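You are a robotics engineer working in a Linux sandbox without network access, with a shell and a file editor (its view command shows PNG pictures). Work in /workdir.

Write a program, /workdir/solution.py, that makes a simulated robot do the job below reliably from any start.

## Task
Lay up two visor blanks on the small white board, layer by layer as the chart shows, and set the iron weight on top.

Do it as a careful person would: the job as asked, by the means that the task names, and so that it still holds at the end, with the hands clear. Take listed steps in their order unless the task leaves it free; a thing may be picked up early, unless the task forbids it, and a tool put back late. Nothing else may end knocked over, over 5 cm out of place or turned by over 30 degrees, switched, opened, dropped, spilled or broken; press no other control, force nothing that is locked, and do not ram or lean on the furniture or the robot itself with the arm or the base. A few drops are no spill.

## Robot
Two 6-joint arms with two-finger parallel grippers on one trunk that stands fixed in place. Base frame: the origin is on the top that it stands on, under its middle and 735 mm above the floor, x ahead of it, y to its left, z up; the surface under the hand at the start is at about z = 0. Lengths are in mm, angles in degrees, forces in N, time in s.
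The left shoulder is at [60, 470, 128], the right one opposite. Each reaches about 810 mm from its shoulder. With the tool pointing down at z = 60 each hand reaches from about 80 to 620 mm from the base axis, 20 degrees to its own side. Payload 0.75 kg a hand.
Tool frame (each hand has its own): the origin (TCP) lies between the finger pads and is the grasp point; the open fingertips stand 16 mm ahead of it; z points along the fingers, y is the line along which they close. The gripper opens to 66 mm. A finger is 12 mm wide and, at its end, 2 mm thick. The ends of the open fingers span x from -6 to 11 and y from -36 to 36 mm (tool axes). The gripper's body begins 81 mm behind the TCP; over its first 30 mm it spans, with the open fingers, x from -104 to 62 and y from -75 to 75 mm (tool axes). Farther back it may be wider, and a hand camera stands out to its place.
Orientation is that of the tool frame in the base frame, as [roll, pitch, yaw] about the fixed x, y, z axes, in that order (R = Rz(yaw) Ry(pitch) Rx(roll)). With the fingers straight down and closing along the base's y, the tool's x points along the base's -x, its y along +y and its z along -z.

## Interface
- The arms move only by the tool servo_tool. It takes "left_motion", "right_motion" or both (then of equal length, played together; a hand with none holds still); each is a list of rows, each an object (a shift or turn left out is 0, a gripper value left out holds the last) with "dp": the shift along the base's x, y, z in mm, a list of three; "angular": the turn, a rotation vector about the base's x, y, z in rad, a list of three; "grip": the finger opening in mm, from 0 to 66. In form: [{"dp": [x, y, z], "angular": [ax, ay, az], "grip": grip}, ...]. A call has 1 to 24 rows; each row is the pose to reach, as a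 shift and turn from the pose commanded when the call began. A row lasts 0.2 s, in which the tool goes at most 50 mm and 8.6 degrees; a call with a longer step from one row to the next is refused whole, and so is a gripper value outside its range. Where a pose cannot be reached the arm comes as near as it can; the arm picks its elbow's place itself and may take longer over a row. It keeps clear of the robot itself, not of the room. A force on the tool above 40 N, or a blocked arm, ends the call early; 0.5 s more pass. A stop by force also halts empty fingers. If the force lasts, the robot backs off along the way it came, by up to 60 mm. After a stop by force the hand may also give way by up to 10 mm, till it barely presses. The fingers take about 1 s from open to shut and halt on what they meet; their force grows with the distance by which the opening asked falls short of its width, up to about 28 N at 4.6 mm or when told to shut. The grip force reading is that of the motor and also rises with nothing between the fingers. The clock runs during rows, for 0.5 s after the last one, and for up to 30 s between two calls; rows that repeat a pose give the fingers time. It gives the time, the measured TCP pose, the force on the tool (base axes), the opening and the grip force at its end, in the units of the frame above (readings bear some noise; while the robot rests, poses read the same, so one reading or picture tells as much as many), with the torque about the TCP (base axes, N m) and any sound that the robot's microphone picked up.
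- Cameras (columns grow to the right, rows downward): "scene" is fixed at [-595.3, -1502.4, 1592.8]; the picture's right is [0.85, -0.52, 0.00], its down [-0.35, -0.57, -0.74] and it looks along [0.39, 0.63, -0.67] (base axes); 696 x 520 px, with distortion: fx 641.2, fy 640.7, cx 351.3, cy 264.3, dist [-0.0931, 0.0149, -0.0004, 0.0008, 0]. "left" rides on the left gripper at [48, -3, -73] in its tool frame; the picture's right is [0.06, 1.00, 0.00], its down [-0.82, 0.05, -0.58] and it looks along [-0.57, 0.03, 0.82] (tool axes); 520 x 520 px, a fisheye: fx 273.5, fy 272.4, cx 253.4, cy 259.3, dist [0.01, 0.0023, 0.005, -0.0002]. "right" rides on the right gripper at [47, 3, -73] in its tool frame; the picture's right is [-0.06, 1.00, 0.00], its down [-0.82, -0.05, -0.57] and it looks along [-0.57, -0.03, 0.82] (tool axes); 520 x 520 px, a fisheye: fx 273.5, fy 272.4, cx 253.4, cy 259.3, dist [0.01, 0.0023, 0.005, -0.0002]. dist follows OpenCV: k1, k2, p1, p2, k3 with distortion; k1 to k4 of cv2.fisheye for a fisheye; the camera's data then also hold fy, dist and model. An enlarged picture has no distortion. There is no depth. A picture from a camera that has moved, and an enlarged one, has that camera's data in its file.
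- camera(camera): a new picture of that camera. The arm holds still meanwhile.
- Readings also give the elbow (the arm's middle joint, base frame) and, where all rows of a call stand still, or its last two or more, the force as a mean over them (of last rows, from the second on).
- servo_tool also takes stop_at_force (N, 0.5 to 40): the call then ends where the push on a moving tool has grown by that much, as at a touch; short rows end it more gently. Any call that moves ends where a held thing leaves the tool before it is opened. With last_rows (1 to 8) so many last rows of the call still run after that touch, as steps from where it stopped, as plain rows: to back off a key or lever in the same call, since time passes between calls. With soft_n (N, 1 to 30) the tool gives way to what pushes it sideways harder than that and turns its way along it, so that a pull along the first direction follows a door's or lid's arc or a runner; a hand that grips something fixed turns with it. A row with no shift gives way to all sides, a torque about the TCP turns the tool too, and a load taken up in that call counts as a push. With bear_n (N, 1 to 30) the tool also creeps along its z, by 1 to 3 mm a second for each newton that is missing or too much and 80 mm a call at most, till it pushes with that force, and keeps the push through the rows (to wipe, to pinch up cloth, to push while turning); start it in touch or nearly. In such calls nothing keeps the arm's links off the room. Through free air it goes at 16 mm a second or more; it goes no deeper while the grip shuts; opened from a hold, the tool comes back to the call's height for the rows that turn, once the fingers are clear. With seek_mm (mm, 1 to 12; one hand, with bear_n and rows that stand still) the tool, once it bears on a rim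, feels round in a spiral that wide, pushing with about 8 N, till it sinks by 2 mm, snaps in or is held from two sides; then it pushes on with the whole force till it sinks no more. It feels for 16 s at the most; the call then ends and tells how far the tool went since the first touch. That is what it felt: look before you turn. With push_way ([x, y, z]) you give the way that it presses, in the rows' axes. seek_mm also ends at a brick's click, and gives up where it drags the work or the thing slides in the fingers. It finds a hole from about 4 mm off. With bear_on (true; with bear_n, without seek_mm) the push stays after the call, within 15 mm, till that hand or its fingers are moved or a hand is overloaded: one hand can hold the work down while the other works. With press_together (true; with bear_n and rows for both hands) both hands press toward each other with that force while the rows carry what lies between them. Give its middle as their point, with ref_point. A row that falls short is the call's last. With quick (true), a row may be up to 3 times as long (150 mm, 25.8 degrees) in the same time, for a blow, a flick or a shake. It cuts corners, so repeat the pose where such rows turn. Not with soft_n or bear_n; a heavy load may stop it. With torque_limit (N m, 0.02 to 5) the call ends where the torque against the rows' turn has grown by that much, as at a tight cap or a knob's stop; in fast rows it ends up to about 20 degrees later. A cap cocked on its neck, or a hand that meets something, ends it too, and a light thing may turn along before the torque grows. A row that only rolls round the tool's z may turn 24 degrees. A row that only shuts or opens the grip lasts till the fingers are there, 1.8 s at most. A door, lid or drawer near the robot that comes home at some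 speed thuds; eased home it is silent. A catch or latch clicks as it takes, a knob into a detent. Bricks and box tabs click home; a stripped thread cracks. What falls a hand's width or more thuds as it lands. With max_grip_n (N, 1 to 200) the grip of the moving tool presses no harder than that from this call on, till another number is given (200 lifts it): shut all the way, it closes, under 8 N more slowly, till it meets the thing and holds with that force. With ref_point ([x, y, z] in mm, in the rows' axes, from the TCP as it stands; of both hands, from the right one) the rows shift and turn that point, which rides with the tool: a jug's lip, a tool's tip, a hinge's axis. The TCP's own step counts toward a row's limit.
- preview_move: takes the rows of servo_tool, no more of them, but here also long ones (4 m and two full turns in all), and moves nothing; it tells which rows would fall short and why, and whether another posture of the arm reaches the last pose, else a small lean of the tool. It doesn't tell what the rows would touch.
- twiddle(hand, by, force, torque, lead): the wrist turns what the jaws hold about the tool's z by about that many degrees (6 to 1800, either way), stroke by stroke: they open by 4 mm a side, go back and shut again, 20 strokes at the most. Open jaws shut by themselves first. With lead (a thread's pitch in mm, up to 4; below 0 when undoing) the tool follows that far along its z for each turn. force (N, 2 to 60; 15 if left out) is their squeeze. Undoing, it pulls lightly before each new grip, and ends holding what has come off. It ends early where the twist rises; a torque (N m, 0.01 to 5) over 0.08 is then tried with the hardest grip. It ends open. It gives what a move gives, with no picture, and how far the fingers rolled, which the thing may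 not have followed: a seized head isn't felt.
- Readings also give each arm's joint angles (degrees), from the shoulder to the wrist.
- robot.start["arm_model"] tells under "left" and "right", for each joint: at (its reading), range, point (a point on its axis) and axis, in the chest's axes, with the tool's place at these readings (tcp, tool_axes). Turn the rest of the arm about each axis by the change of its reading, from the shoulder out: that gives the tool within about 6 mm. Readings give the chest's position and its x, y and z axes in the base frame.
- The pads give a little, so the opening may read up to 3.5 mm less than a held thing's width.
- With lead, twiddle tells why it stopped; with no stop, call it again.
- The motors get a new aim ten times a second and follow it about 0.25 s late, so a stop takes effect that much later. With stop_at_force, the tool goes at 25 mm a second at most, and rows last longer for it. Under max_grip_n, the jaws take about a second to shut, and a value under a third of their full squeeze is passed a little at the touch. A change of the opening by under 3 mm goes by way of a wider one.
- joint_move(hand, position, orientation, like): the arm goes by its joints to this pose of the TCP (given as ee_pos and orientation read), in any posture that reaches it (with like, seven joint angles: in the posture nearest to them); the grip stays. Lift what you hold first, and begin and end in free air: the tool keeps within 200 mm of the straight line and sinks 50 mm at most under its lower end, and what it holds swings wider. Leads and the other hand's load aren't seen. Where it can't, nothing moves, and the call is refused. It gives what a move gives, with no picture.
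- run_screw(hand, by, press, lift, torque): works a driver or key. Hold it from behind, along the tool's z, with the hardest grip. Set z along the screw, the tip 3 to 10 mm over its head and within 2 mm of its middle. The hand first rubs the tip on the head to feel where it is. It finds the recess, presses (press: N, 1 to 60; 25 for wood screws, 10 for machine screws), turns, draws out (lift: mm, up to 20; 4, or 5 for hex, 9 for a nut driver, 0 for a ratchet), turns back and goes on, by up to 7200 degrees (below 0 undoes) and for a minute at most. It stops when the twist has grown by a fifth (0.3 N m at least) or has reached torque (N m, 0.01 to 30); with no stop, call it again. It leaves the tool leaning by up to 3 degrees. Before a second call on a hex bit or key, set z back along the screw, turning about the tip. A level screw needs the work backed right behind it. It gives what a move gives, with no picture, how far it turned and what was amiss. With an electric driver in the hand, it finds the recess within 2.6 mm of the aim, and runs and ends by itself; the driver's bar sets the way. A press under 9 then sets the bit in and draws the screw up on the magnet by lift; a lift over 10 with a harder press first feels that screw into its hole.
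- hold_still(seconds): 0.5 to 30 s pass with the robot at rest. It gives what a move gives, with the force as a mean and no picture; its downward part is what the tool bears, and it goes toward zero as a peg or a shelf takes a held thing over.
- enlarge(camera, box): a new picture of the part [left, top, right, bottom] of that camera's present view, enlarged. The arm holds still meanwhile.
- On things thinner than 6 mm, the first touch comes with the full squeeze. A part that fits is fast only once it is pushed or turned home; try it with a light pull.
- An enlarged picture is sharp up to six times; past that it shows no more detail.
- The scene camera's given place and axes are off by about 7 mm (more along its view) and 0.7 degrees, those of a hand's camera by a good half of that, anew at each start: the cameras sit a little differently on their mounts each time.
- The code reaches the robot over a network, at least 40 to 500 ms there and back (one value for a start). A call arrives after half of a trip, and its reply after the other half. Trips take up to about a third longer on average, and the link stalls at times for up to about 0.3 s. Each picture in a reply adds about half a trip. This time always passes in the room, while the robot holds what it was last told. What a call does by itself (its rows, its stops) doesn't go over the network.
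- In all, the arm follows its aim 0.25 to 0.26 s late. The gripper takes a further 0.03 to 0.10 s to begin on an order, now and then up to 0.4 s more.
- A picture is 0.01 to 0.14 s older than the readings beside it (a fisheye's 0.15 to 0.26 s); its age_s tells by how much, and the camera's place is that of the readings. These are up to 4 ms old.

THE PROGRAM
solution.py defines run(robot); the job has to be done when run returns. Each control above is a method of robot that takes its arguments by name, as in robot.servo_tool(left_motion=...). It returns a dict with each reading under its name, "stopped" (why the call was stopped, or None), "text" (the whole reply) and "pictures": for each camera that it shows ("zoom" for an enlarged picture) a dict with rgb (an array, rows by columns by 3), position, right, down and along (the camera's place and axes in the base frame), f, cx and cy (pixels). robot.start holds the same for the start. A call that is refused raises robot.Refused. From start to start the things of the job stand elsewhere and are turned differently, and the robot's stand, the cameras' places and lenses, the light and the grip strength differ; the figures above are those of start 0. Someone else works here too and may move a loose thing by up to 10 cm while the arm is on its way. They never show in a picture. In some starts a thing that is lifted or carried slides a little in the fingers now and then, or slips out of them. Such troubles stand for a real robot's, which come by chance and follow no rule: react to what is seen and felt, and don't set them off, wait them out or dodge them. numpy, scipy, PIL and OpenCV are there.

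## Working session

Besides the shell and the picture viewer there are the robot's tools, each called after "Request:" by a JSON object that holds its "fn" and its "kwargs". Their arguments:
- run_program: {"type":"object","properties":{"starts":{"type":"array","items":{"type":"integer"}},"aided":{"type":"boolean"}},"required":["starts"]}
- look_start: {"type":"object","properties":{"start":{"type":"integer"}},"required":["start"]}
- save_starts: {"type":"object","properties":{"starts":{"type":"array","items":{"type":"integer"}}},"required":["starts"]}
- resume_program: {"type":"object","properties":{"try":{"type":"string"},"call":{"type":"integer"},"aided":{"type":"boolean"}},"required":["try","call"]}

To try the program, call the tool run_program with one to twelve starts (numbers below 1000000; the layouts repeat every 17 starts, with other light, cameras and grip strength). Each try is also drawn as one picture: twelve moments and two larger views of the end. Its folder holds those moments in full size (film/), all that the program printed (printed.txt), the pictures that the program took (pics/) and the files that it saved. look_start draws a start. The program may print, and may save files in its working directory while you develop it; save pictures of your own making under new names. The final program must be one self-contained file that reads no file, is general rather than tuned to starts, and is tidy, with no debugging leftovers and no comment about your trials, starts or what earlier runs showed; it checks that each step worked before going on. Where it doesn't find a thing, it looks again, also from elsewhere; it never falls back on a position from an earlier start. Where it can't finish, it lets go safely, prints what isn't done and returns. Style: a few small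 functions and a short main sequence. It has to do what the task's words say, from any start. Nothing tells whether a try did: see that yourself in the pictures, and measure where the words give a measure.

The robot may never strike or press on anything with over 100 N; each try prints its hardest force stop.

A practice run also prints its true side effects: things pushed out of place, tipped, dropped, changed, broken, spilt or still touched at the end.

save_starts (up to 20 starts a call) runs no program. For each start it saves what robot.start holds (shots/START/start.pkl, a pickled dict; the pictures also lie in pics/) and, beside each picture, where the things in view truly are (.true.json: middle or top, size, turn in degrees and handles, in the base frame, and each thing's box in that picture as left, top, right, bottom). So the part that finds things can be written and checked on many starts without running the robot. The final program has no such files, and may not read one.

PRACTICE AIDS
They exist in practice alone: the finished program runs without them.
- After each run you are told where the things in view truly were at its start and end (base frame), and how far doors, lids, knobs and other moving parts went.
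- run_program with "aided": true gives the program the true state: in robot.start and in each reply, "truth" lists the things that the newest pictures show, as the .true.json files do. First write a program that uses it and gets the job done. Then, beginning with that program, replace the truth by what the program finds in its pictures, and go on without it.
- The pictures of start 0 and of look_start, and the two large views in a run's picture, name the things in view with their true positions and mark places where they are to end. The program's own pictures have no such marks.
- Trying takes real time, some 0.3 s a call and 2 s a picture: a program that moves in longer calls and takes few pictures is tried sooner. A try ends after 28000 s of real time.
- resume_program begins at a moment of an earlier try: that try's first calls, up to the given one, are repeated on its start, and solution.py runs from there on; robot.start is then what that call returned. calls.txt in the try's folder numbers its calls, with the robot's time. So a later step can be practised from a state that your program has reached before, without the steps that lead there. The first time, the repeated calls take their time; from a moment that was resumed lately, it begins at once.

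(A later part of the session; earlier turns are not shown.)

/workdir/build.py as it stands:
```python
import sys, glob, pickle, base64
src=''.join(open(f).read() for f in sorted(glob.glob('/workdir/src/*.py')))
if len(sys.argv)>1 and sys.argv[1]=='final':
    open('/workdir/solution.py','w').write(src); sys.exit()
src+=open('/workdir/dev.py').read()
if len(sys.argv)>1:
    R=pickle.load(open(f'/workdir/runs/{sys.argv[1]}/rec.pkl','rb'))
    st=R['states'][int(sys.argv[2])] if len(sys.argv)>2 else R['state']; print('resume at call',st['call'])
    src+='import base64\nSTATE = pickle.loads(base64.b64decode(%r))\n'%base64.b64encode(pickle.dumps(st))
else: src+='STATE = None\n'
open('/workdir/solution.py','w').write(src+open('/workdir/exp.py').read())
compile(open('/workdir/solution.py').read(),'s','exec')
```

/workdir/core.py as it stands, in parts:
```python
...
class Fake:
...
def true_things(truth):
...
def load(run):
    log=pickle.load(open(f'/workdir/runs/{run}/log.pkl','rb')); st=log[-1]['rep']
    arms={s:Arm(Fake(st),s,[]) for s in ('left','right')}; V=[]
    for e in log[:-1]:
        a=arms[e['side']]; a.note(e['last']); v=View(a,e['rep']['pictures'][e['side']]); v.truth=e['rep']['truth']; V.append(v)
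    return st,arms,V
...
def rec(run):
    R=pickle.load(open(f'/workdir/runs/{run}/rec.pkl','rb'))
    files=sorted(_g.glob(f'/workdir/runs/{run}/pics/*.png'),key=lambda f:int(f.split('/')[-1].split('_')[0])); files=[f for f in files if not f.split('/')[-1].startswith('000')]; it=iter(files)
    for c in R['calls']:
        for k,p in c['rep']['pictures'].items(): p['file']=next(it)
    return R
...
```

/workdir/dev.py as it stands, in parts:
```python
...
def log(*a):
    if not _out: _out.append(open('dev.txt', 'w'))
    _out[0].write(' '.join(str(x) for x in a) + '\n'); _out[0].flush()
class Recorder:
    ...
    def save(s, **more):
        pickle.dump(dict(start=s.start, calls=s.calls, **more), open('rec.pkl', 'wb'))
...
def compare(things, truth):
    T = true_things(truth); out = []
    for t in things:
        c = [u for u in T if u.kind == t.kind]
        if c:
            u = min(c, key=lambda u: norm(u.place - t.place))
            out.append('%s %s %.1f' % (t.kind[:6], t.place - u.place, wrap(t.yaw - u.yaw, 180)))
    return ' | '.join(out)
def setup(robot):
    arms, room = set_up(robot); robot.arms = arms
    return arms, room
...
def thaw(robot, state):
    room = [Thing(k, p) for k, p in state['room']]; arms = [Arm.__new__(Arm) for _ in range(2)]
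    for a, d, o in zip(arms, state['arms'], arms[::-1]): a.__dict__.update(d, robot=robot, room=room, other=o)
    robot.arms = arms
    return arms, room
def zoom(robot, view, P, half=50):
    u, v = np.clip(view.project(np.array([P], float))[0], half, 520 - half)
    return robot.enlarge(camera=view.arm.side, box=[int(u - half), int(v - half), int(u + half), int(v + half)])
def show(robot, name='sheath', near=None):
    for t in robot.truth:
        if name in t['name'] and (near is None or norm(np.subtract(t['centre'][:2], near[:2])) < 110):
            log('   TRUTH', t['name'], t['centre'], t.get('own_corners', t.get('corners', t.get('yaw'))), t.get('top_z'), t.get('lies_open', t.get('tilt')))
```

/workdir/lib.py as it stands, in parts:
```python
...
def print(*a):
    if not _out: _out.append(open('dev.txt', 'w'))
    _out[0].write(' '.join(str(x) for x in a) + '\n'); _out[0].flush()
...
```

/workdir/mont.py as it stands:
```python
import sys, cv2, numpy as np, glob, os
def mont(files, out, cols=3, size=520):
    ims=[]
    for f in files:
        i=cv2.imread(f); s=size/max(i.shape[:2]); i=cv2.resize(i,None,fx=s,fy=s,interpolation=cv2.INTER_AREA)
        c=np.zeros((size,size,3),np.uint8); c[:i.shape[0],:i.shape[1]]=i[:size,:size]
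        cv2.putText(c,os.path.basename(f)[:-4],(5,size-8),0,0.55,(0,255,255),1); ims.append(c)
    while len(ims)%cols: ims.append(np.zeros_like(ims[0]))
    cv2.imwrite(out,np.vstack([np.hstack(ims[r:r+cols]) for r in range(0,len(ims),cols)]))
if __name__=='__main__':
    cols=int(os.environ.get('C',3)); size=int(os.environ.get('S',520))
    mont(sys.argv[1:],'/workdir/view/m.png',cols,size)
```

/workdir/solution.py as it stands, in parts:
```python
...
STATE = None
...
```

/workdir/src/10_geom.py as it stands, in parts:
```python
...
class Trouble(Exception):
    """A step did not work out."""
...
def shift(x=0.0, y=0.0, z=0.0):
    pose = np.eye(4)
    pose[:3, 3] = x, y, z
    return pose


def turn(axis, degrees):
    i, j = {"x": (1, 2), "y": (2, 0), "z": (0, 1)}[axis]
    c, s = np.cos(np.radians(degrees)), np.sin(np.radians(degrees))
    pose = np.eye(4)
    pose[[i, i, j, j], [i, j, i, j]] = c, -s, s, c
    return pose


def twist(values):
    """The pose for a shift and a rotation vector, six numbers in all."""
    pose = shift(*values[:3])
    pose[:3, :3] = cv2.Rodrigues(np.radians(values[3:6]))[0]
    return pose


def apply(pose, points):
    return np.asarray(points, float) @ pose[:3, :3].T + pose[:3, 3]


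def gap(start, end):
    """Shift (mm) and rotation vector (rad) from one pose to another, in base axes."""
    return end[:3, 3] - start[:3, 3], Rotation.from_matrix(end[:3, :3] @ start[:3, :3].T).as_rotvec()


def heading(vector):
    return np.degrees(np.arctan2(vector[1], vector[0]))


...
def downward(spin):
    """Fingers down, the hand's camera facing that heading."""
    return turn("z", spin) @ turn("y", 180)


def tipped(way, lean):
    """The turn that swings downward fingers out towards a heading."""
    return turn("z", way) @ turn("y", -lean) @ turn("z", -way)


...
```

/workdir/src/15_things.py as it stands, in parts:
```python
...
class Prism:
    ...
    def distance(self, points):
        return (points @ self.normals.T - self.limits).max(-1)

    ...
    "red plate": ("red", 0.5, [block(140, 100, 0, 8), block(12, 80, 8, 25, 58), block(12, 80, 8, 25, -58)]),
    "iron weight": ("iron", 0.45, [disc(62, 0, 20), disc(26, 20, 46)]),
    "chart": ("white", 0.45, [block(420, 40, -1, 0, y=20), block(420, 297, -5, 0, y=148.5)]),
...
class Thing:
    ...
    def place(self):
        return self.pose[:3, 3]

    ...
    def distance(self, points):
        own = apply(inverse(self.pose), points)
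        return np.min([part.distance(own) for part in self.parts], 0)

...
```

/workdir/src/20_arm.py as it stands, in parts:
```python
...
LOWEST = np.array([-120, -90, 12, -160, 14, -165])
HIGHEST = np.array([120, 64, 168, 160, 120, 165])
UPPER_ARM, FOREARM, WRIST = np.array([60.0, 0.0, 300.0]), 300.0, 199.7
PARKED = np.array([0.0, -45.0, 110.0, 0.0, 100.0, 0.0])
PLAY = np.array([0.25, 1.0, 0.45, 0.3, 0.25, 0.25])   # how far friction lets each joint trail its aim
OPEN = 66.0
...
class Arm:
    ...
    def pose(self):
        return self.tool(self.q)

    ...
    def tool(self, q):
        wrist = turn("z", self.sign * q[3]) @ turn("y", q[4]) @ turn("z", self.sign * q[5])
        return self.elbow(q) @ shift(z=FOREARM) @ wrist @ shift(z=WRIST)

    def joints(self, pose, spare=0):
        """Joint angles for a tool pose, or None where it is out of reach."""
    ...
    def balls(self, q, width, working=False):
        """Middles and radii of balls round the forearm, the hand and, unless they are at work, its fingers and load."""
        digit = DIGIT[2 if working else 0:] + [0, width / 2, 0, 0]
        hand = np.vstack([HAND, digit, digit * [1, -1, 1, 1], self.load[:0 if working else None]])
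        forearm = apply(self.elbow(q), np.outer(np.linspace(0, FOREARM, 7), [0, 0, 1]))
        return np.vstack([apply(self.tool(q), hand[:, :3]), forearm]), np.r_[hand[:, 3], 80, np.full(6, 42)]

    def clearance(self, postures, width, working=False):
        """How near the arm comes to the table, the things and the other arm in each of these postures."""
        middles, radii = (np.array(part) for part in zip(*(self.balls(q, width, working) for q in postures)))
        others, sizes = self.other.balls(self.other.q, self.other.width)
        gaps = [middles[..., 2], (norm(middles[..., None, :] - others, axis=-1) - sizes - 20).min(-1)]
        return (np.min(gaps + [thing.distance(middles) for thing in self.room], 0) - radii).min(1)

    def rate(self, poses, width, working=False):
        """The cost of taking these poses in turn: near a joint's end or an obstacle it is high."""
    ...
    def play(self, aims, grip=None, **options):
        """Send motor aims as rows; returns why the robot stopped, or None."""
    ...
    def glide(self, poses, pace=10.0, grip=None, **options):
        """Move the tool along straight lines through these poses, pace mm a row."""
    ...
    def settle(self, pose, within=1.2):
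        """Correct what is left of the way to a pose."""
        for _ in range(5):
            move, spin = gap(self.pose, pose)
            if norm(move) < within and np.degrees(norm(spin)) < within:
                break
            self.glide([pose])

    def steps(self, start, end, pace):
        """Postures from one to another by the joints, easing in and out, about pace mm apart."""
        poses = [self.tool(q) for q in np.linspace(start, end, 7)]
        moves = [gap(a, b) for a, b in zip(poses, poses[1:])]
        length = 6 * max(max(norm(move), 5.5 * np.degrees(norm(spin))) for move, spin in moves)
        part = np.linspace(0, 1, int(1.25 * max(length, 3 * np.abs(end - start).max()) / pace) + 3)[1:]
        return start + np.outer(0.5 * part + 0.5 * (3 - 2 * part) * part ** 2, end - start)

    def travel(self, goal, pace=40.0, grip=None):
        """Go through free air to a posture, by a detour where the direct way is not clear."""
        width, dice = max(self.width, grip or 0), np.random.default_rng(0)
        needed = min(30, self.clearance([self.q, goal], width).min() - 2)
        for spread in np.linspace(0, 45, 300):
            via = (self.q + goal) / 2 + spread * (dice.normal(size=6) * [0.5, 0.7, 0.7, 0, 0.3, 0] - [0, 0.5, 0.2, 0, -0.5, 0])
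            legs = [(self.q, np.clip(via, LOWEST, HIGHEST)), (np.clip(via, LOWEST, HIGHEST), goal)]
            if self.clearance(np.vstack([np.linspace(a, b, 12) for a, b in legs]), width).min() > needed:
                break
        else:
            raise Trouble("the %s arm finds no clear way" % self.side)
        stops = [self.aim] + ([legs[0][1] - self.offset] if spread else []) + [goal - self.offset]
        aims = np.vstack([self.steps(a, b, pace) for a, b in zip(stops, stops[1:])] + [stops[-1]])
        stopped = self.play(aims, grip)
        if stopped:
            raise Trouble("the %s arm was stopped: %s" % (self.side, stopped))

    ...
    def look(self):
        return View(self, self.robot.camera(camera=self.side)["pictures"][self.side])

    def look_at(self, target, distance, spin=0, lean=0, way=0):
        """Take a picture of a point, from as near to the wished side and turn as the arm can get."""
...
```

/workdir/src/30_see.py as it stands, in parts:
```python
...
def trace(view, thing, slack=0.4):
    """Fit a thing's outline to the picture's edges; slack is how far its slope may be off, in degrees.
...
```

```bash
cd /workdir && cat runs/009_start*/dev.txt
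```

```text
Traceback (most recent call last):
  File "solution.py", line 684, in run
    things = survey(arms, room)
  File "solution.py", line 591, in survey
    views = photograph(arms, lambda arm: [(x + dx, -arm.sign * (y + dy), z, far, arm.sign * spin, lean) for x, y, z, far, spin, lean in SIGHTS])
  File "solution.py", line 571, in photograph
    arm.other.park()
    ~~~~~~~~~~~~~~^^
  File "solution.py", line 325, in park
    self.travel(PARKED)
    ~~~~~~~~~~~^^^^^^^^
  File "solution.py", line 316, in travel
    raise Trouble("the %s arm finds no clear way" % self.side)
<run_path>.Trouble: the left arm finds no clear way

cpu 19.052273388 calls 73
left [-0.  -0.1  0.1  0.2  0.2 -0.7] [ 47.   -1.8 -75.5]
right [ 0.3 -0.  -0.2 -0.8  0.4 -1.3] [ 46.8   3.2 -75.3]
white  [-1.8  0.4  0. ] -0.0 | sheath [ 0.2 -0.1  0.6] 0.2 | sheath [-0.2  0.5  0.4] -0.1 | sheath [ 0.4 -0.3  1.8] -0.3 | sheath [-0.2  1.5 -0.3] -0.1 | fibre  [0.5 3.  0. ] -5.0 | fibre  [-0.2  1.   0. ] 5.0 | fibre  [3.5 4.  0. ] -5.0 | fibre  [0. 2. 0.] 5.0 | blue p [-1.1  0.3  0. ] 0.0 | red pl [-0.4  0.4  0. ] 0.4 | iron w [ 5. 15.  0.] 71.0 | chart [ 1.  -3.3  0. ] 1.0
```

```bash
cd /workdir && python3 - <<'E'
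s=open('/workdir/src/20_arm.py').read()
a=s.index('        for spread in np.linspace(0, 45, 300)'); b=s.index('        stopped = self.play(aims, grip)')
s=s[:a]+'''        for spread in np.linspace(0, 1, 400):
            share = 0.5 + min(4 * spread, 1) * dice.uniform(-0.5, 0.5, 6)
            via = np.clip(self.q + share * (goal - self.q) + spread * dice.normal([0, -20, -10, 0, 20, 0], [20, 25, 25, 0, 10, 0]), LOWEST, HIGHEST)
            if self.clearance(np.vstack([np.linspace(self.q, via, 12), np.linspace(via, goal, 12)]), width).min() > needed:
                break
        else:
            raise Trouble("the %s arm finds no clear way" % self.side)
        stops = [self.aim] + ([via - self.offset] if spread else []) + [goal - self.offset]
        aims = np.vstack([self.steps(a, b, pace) for a, b in zip(stops, stops[1:])])
'''+s[b:]
s=s.replace("[0.0, -45.0, 110.0, 0.0, 100.0, 0.0]","[0.0, -30.0, 100.0, 0.0, 100.0, 0.0]")
open('/workdir/src/20_arm.py','w').write(s)
E
sed -i 's/"iron", 0.45/"iron", 0.3/' src/15_things.py
cat > exp.py <<'E'
def run(robot):
    robot = Recorder(robot); (L, R), room = thaw(robot, STATE)
    try:
        sheet = min((t for t in room if t.kind == 'sheath'), key=lambda t: t.place[0] + t.place[1])
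        board = [t for t in room if t.kind == 'white board'][0]
        E = max((apply(sheet.pose, [0, s * 50, 1]) for s in (1, -1)), key=lambda p: p[2]); way = heading(sheet.place - E); log('edge', E, way)
        eye = R.look_at(E + [-30, 0, 10], 300, 0, 65, 15)
        fw = turn('z', way)[:3, 0]; W = 30
        def at(depth, z, w, lean=45):
            O = tipped(way, lean) @ downward(way + 90 * flip)
            return shift(*(E[:2] + depth * fw[:2]), z) @ O @ shift(-3, np.sign(O[2, 1]) * w / 2, -16)
        room.remove(sheet)
        for flip in (1, -1): log(flip, L.joints(at(-12, 3, W)), L.rate([at(-12, 50, W), at(-12, 3, W), at(9, 3, W)], W, True))
        flip = 1 if L.joints(at(-12, 3, W)) is not None else -1
        def st(tag, pose, z=True):
            log(tag, len(robot.calls), 'err', gap(pose, L.pose)[0], np.degrees(gap(pose, L.pose)[1]), 'w', L.width, robot.calls[-1]['rep'].get('left_wrist_force'), robot.calls[-1]['rep'].get('left_grip_force'))
            if z: zoom(robot, eye, apply(L.pose, [0, 0, 40]), 75); show(robot, near=L.pose[:3, 3])
        L.travel(L.joints(at(-12, 60, W)), grip=OPEN); v = L.look()
        f, m, sh = trace(v, sheet); log('trace', sh, compare([f], robot.truth))
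        p = at(-12, 12, W); L.glide([p], grip=W); st('low', p, 0); L.settle(p); st('low', p, 0)
        p = at(-12, 3, W); L.glide([p], 4); st('down', p, 0); L.settle(p); st('down', p)
        p = at(9, 3, W); L.glide([p], 4); st('in', p, 0); L.settle(p); st('in', p); L.look()
        p = at(10, 13, 0); L.glide([p], 1.5, grip=0); L.play([L.aim] * 2, 0); st('shut', p); L.look()
        p = at(25, 60, 0); L.glide([p], 6); st('up', p)
        p = at(35, 130, 0); L.glide([p], 10); st('up2', p); L.look()
        p = at(35, 130, 0, 65); L.glide([p], 15); st('flat', p); L.look()
        L.play([L.aim] * 10); st('wait', p)
    except Exception:
        log(traceback.format_exc())
    robot.save()
E
python3 build.py 009_start2
```

```text
resume at call 73
```

Request:
{"fn": "resume_program", "kwargs": {"try": "009_start2", "call": 73, "aided": true}}

```text
start 2: the program ran to its end; ended at 211 s after 27 calls; force stops 0; side effects: lay ply is still touched; picture: runs/010_start2/film.png
truly, at the start (base frame, mm): sheath piece middle [255.0, 245.0, 7.0], its own corners [[305.0, 176.0, 12.0], [305.0, 315.0, 12.0], [207.0, 316.0, 1.0], [206.0, 174.0, 1.0]], 100% lying open; sheath piece middle [255.0, 415.0, 7.0], its own corners [[305.0, 345.0, 12.0], [304.0, 485.0, 12.0], [205.0, 485.0, 1.0], [204.0, 344.0, 1.0]], 100% lying open; sheath piece middle [395.0, 245.0, 7.0], its own corners [[445.0, 174.0, 12.0], [443.0, 314.0, 12.0], [346.0, 314.0, 1.0], [346.0, 175.0, 1.0]], 100% lying open; sheath piece middle [395.0, 415.0, 7.0], its own corners [[445.0, 345.0, 12.0], [444.0, 484.0, 12.0], [344.0, 486.0, 1.0], [344.0, 345.0, 1.0]], 100% lying open; fibre pad middle [430.0, 110.0, 7.0]; fibre pad middle [430.0, 15.0, 7.0]; fibre pad middle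 [430.0, -80.0, 7.0]; fibre pad middle [405.0, -176.0, 7.0]; blue parting plate middle [119.0, -181.0, 11.0], turned 138.0 degrees; red press plate middle [425.0, -345.0, 13.0], turned 92.0 degrees; iron weight middle [213.0, -343.0, 23.0], turned -71.0 degrees; small white board middle [275.0, 40.0, 8.0], turned -90.0 degrees; layer chart middle [581.0, 53.0, 133.0], turned -89.0 degrees
truly, at the end (base frame, mm): sheath piece middle [240.0, 244.0, 105.0], its own corners [[284.0, 177.0, 132.0], [281.0, 315.0, 131.0], [200.0, 314.0, 75.0], [202.0, 172.0, 76.0]], 100% lying open; sheath piece middle [255.0, 415.0, 7.0], its own corners [[305.0, 345.0, 12.0], [304.0, 485.0, 12.0], [205.0, 485.0, 1.0], [204.0, 344.0, 1.0]], 100% lying open; sheath piece middle [395.0, 245.0, 7.0], its own corners [[445.0, 174.0, 12.0], [443.0, 314.0, 12.0], [346.0, 314.0, 1.0], [346.0, 175.0, 1.0]], 100% lying open; sheath piece middle [395.0, 415.0, 7.0], its own corners [[445.0, 345.0, 12.0], [444.0, 484.0, 12.0], [344.0, 486.0, 1.0], [344.0, 345.0, 1.0]], 100% lying open; fibre pad middle [430.0, 110.0, 7.0]; fibre pad middle [430.0, 15.0, 7.0]; fibre pad middle [430.0, -80.0, 7.0]; fibre pad middle [405.0, -176.0, 7.0]; blue parting plate middle [119.0, -181.0, 11.0], turned 138.0 degrees; red press plate middle [425.0, -345.0, 13.0], turned 92.0 degrees; iron weight middle [213.0, -343.0, 23.0], turned -71.0 degrees; small white board middle [275.0, 40.0, 8.0], turned -90.0 degrees; layer chart middle [591.0, 58.0, 133.0], turned -92.0 degrees
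```

```bash
cd /workdir && D=$(ls -d runs/* | tail -1) && cat $D/dev.txt && C=4 S=450 python3 mont.py $(ls $D/pics/*.png | tail -n 13)
```

```text
edge [305.3 245.5  11.9] 179.71600494440654
1 [ 29.8  34.   92.2  20.4  94.6 -66.5] 20.918831576782807
-1 [ 29.1  33.6  93.   20.   94.4 112.9] 20.725784535284788
trace 0.9642857142857143 sheath [-1.5 -0.3 -0.1] -0.3
low 6 err [ 0.2 -0.2  0.1] [0.1 0.2 0.1] w 30.4 [3.3, -1.6, 3.5] 0.0
low 6 err [ 0.2 -0.2  0.1] [0.1 0.2 0.1] w 30.4 [3.3, -1.6, 3.5] 0.0
down 7 err [ 0.1 -0.4 -1. ] [-0.2 -0.  -0.1] w 30.2 [3.2, -2.1, 3.8] 0.1
down 7 err [ 0.1 -0.4 -1. ] [-0.2 -0.  -0.1] w 30.2 [3.2, -2.1, 3.8] 0.1
   TRUTH sheath piece [255.0, 245.0, 7.0] [[305.0, 176.0, 12.0], [305.0, 315.0, 12.0], [207.0, 316.0, 1.0], [206.0, 174.0, 1.0]] 12.0 1.0
   TRUTH sheath piece [395.0, 245.0, 7.0] [[445.0, 174.0, 12.0], [443.0, 314.0, 12.0], [346.0, 314.0, 1.0], [346.0, 175.0, 1.0]] 12.0 1.0
in 9 err [ 0.2 -1.4 -0.1] [ 0.3 -0.2  0.4] w 30.4 [9.5, -5.2, -3.2] 0.0
in 11 err [-0.   1.1 -0. ] [-0.2  0.1 -0.1] w 30.4 [5.6, -3.4, -2.8] 0.1
   TRUTH sheath piece [255.0, 245.0, 7.0] [[305.0, 176.0, 12.0], [305.0, 315.0, 12.0], [207.0, 316.0, 1.0], [206.0, 174.0, 1.0]] 12.0 1.0
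   TRUTH sheath piece [395.0, 245.0, 7.0] [[445.0, 174.0, 12.0], [443.0, 314.0, 12.0], [346.0, 314.0, 1.0], [346.0, 175.0, 1.0]] 12.0 1.0
shut 15 err [0.4 1.2 0.5] [ 0.2 -0.1 -0.3] w 2.1 [-9.0, 3.9, 2.2] 10.6
   TRUTH sheath piece [258.0, 245.0, 8.0] [[308.0, 177.0, 17.0], [307.0, 314.0, 19.0], [210.0, 316.0, 1.0], [209.0, 174.0, 1.0]] 19.0 1.0
   TRUTH sheath piece [395.0, 245.0, 7.0] [[445.0, 174.0, 12.0], [443.0, 314.0, 12.0], [346.0, 314.0, 1.0], [346.0, 175.0, 1.0]] 12.0 1.0
up 18 err [-1.1 -1.2 -0.4] [-0.1  0.2  0.2] w 2.1 [9.4, -4.6, -2.7] 10.4
   TRUTH sheath piece [250.0, 242.0, 32.0] [[289.0, 174.0, 66.0], [287.0, 312.0, 64.0], [211.0, 312.0, 1.0], [213.0, 170.0, 1.0]] 66.0 0.89
   TRUTH sheath piece [395.0, 245.0, 7.0] [[445.0, 174.0, 12.0], [443.0, 314.0, 12.0], [346.0, 314.0, 1.0], [346.0, 175.0, 1.0]] 12.0 1.0
up2 20 err [-1.6 -1.   1.6] [-0.  -0.2 -0.1] w 2.1 [-1.4, 1.7, -6.2] 10.6
   TRUTH sheath piece [246.0, 242.0, 99.0] [[278.0, 175.0, 139.0], [277.0, 313.0, 137.0], [217.0, 313.0, 59.0], [217.0, 171.0, 59.0]] 139.0 0.68
flat 23 err [ 1.3  1.5 -1.2] [-0.3 -0.   0.4] w 2.1 [-10.6, 5.5, -0.4] 10.7
   TRUTH sheath piece [240.0, 244.0, 105.0] [[284.0, 177.0, 132.0], [281.0, 315.0, 131.0], [199.0, 314.0, 75.0], [201.0, 172.0, 76.0]] 133.0 1.0
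   TRUTH sheath piece [395.0, 245.0, 7.0] [[445.0, 174.0, 12.0], [443.0, 314.0, 12.0], [346.0, 314.0, 1.0], [346.0, 175.0, 1.0]] 12.0 1.0
wait 26 err [ 2.3  1.6 -1.3] [-0.3  0.3  0.4] w 2.1 [-8.5, 4.1, -1.2] 10.3
   TRUTH sheath piece [240.0, 244.0, 105.0] [[284.0, 177.0, 132.0], [281.0, 315.0, 131.0], [200.0, 314.0, 75.0], [202.0, 172.0, 76.0]] 133.0 1.0
   TRUTH sheath piece [395.0, 245.0, 7.0] [[445.0, 174.0, 12.0], [443.0, 314.0, 12.0], [346.0, 314.0, 1.0], [346.0, 175.0, 1.0]] 12.0 1.0
```

View /workdir/view/m.png

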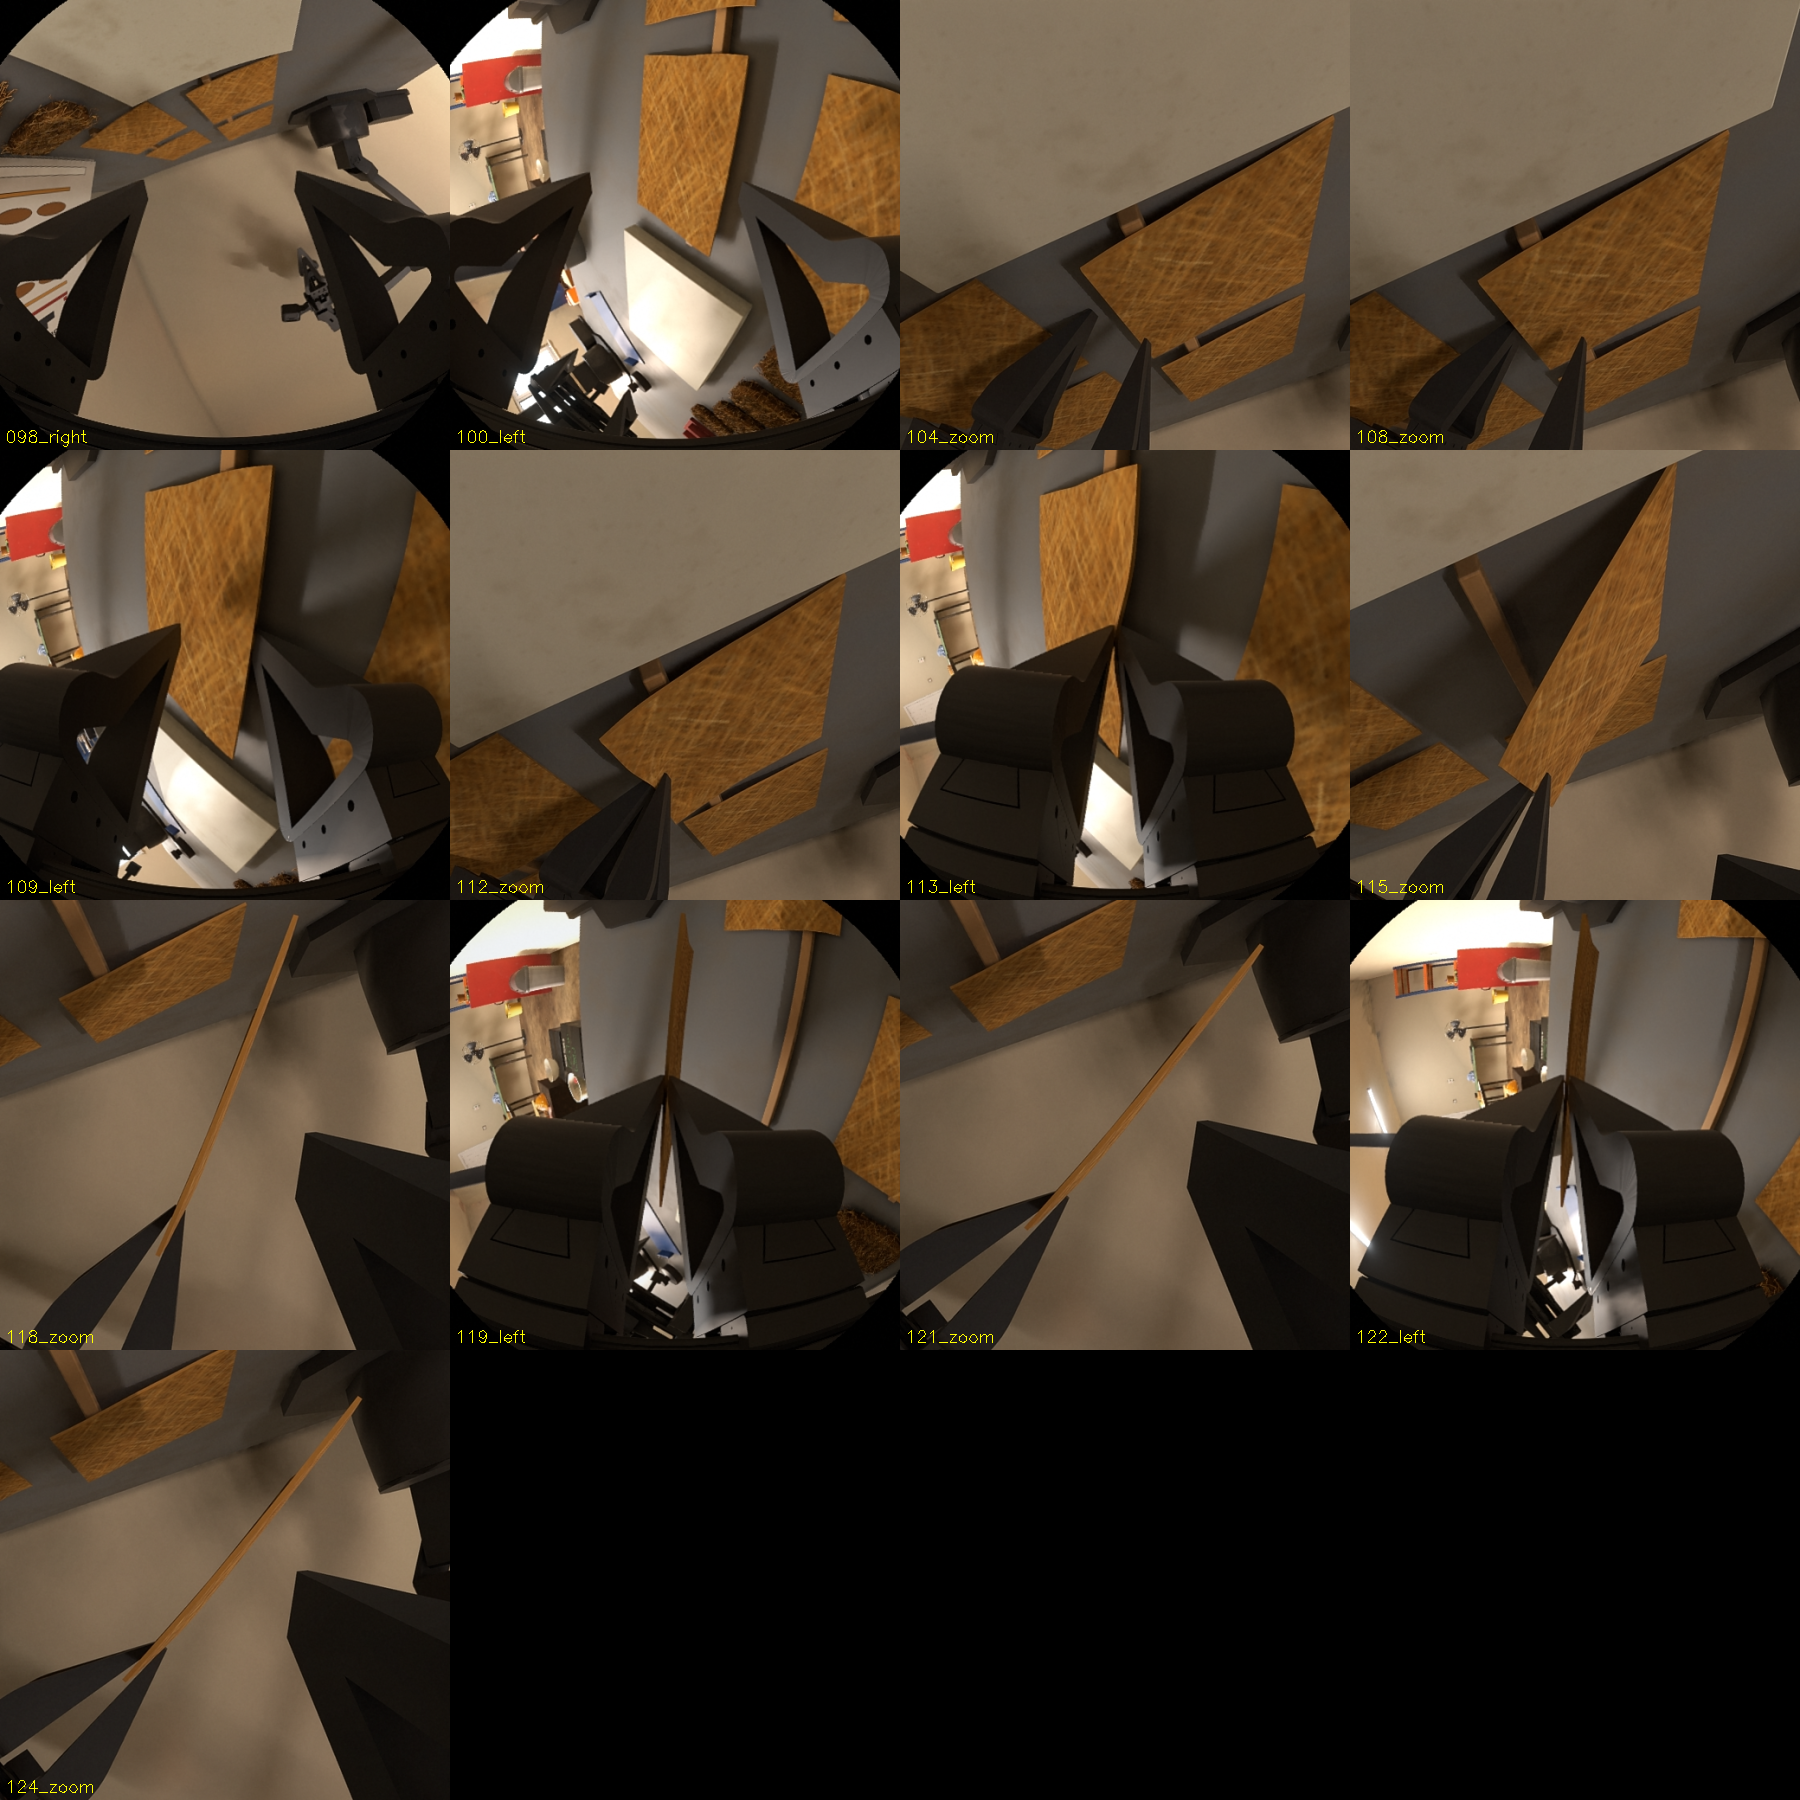

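```bash
cd /workdir && cat > t8.py <<'E'
exec(open('/workdir/core.py').read())
import sys
for run in sys.argv[1:]:
    R=pickle.load(open(f'runs/{run}/rec.pkl','rb')); last={}
    for i,c in enumerate(R['calls']):
        for t in c['rep'].get('truth') or []:
            if t['name'] in('sheath piece','fibre pad'): continue
            k=(t['centre'],t['yaw'])
            if t['name'] in last and last[t['name']][0]!=k: print(run,'call',last[t['name']][1],'->',i+1,t['name'],last[t['name']][0],k)
            last[t['name']]=(k,i+1)
    print(run,{k:v for k,v in last.items() if 'chart' in k})
E
python3 t8.py 009_start2 010_start2; python3 - <<'E'
exec(open('/workdir/core.py').read())
R=pickle.load(open('/workdir/runs/009_start2/rec.pkl','rb')); arms,room=setup(Fake(R['start']))
ch=[t for t in true_things(R['start']['truth']) if t.kind=='chart'][0]
for i,c in enumerate(R['calls']):
    if c['name']=='servo_tool':
        a=arms['right_motion' in c['kw']]; T0=a.tool(c['aims'][a.side=='right']); m=999
        for r in c['kw'][a.side+'_motion']:
            T=twist([0,0,0,*np.degrees(r['angular'])])@T0; T[:3,3]=T0[:3,3]+r['dp']; q=a.joints(T,5); P,rad=a.balls(q,66); d=ch.distance(P)-rad
            if d.min()<m: m=d.min(); k=d.argmin(); qq=q
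        if m<60: print(i+1,a.side,round(m),k,qq,c['rep'][a.side+'_wrist_force'])
E
```

```text
009_start2 call 20 -> 23 layer chart ([581.0, 53.0, 133.0], -89.0) ([591.0, 58.0, 133.0], -92.0)
009_start2 {'layer chart': (([591.0, 58.0, 133.0], -92.0), 71)}
010_start2 {'layer chart': (([591.0, 58.0, 133.0], -92.0), 27)}
21 left -17 7 [ 17.32  32.92  56.95  -0.21 100.02 -20.37] [6.5, -0.5, 6.3]
67 left 42 12 [ 26.12  21.44  87.25 -13.62  92.14 -60.76] [-10.0, 5.0, -2.0]
69 left 33 7 [17.72 14.62 79.97  4.27 84.85  9.74] [2.6, -1.0, 4.9]
70 left 41 15 [16.96 20.42 86.21 16.61 83.34 58.32] [3.5, -1.4, 4.5]
72 left 53 15 [16.29 17.82 87.16 15.94 83.99 56.03] [4.8, -1.0, 6.0]
```

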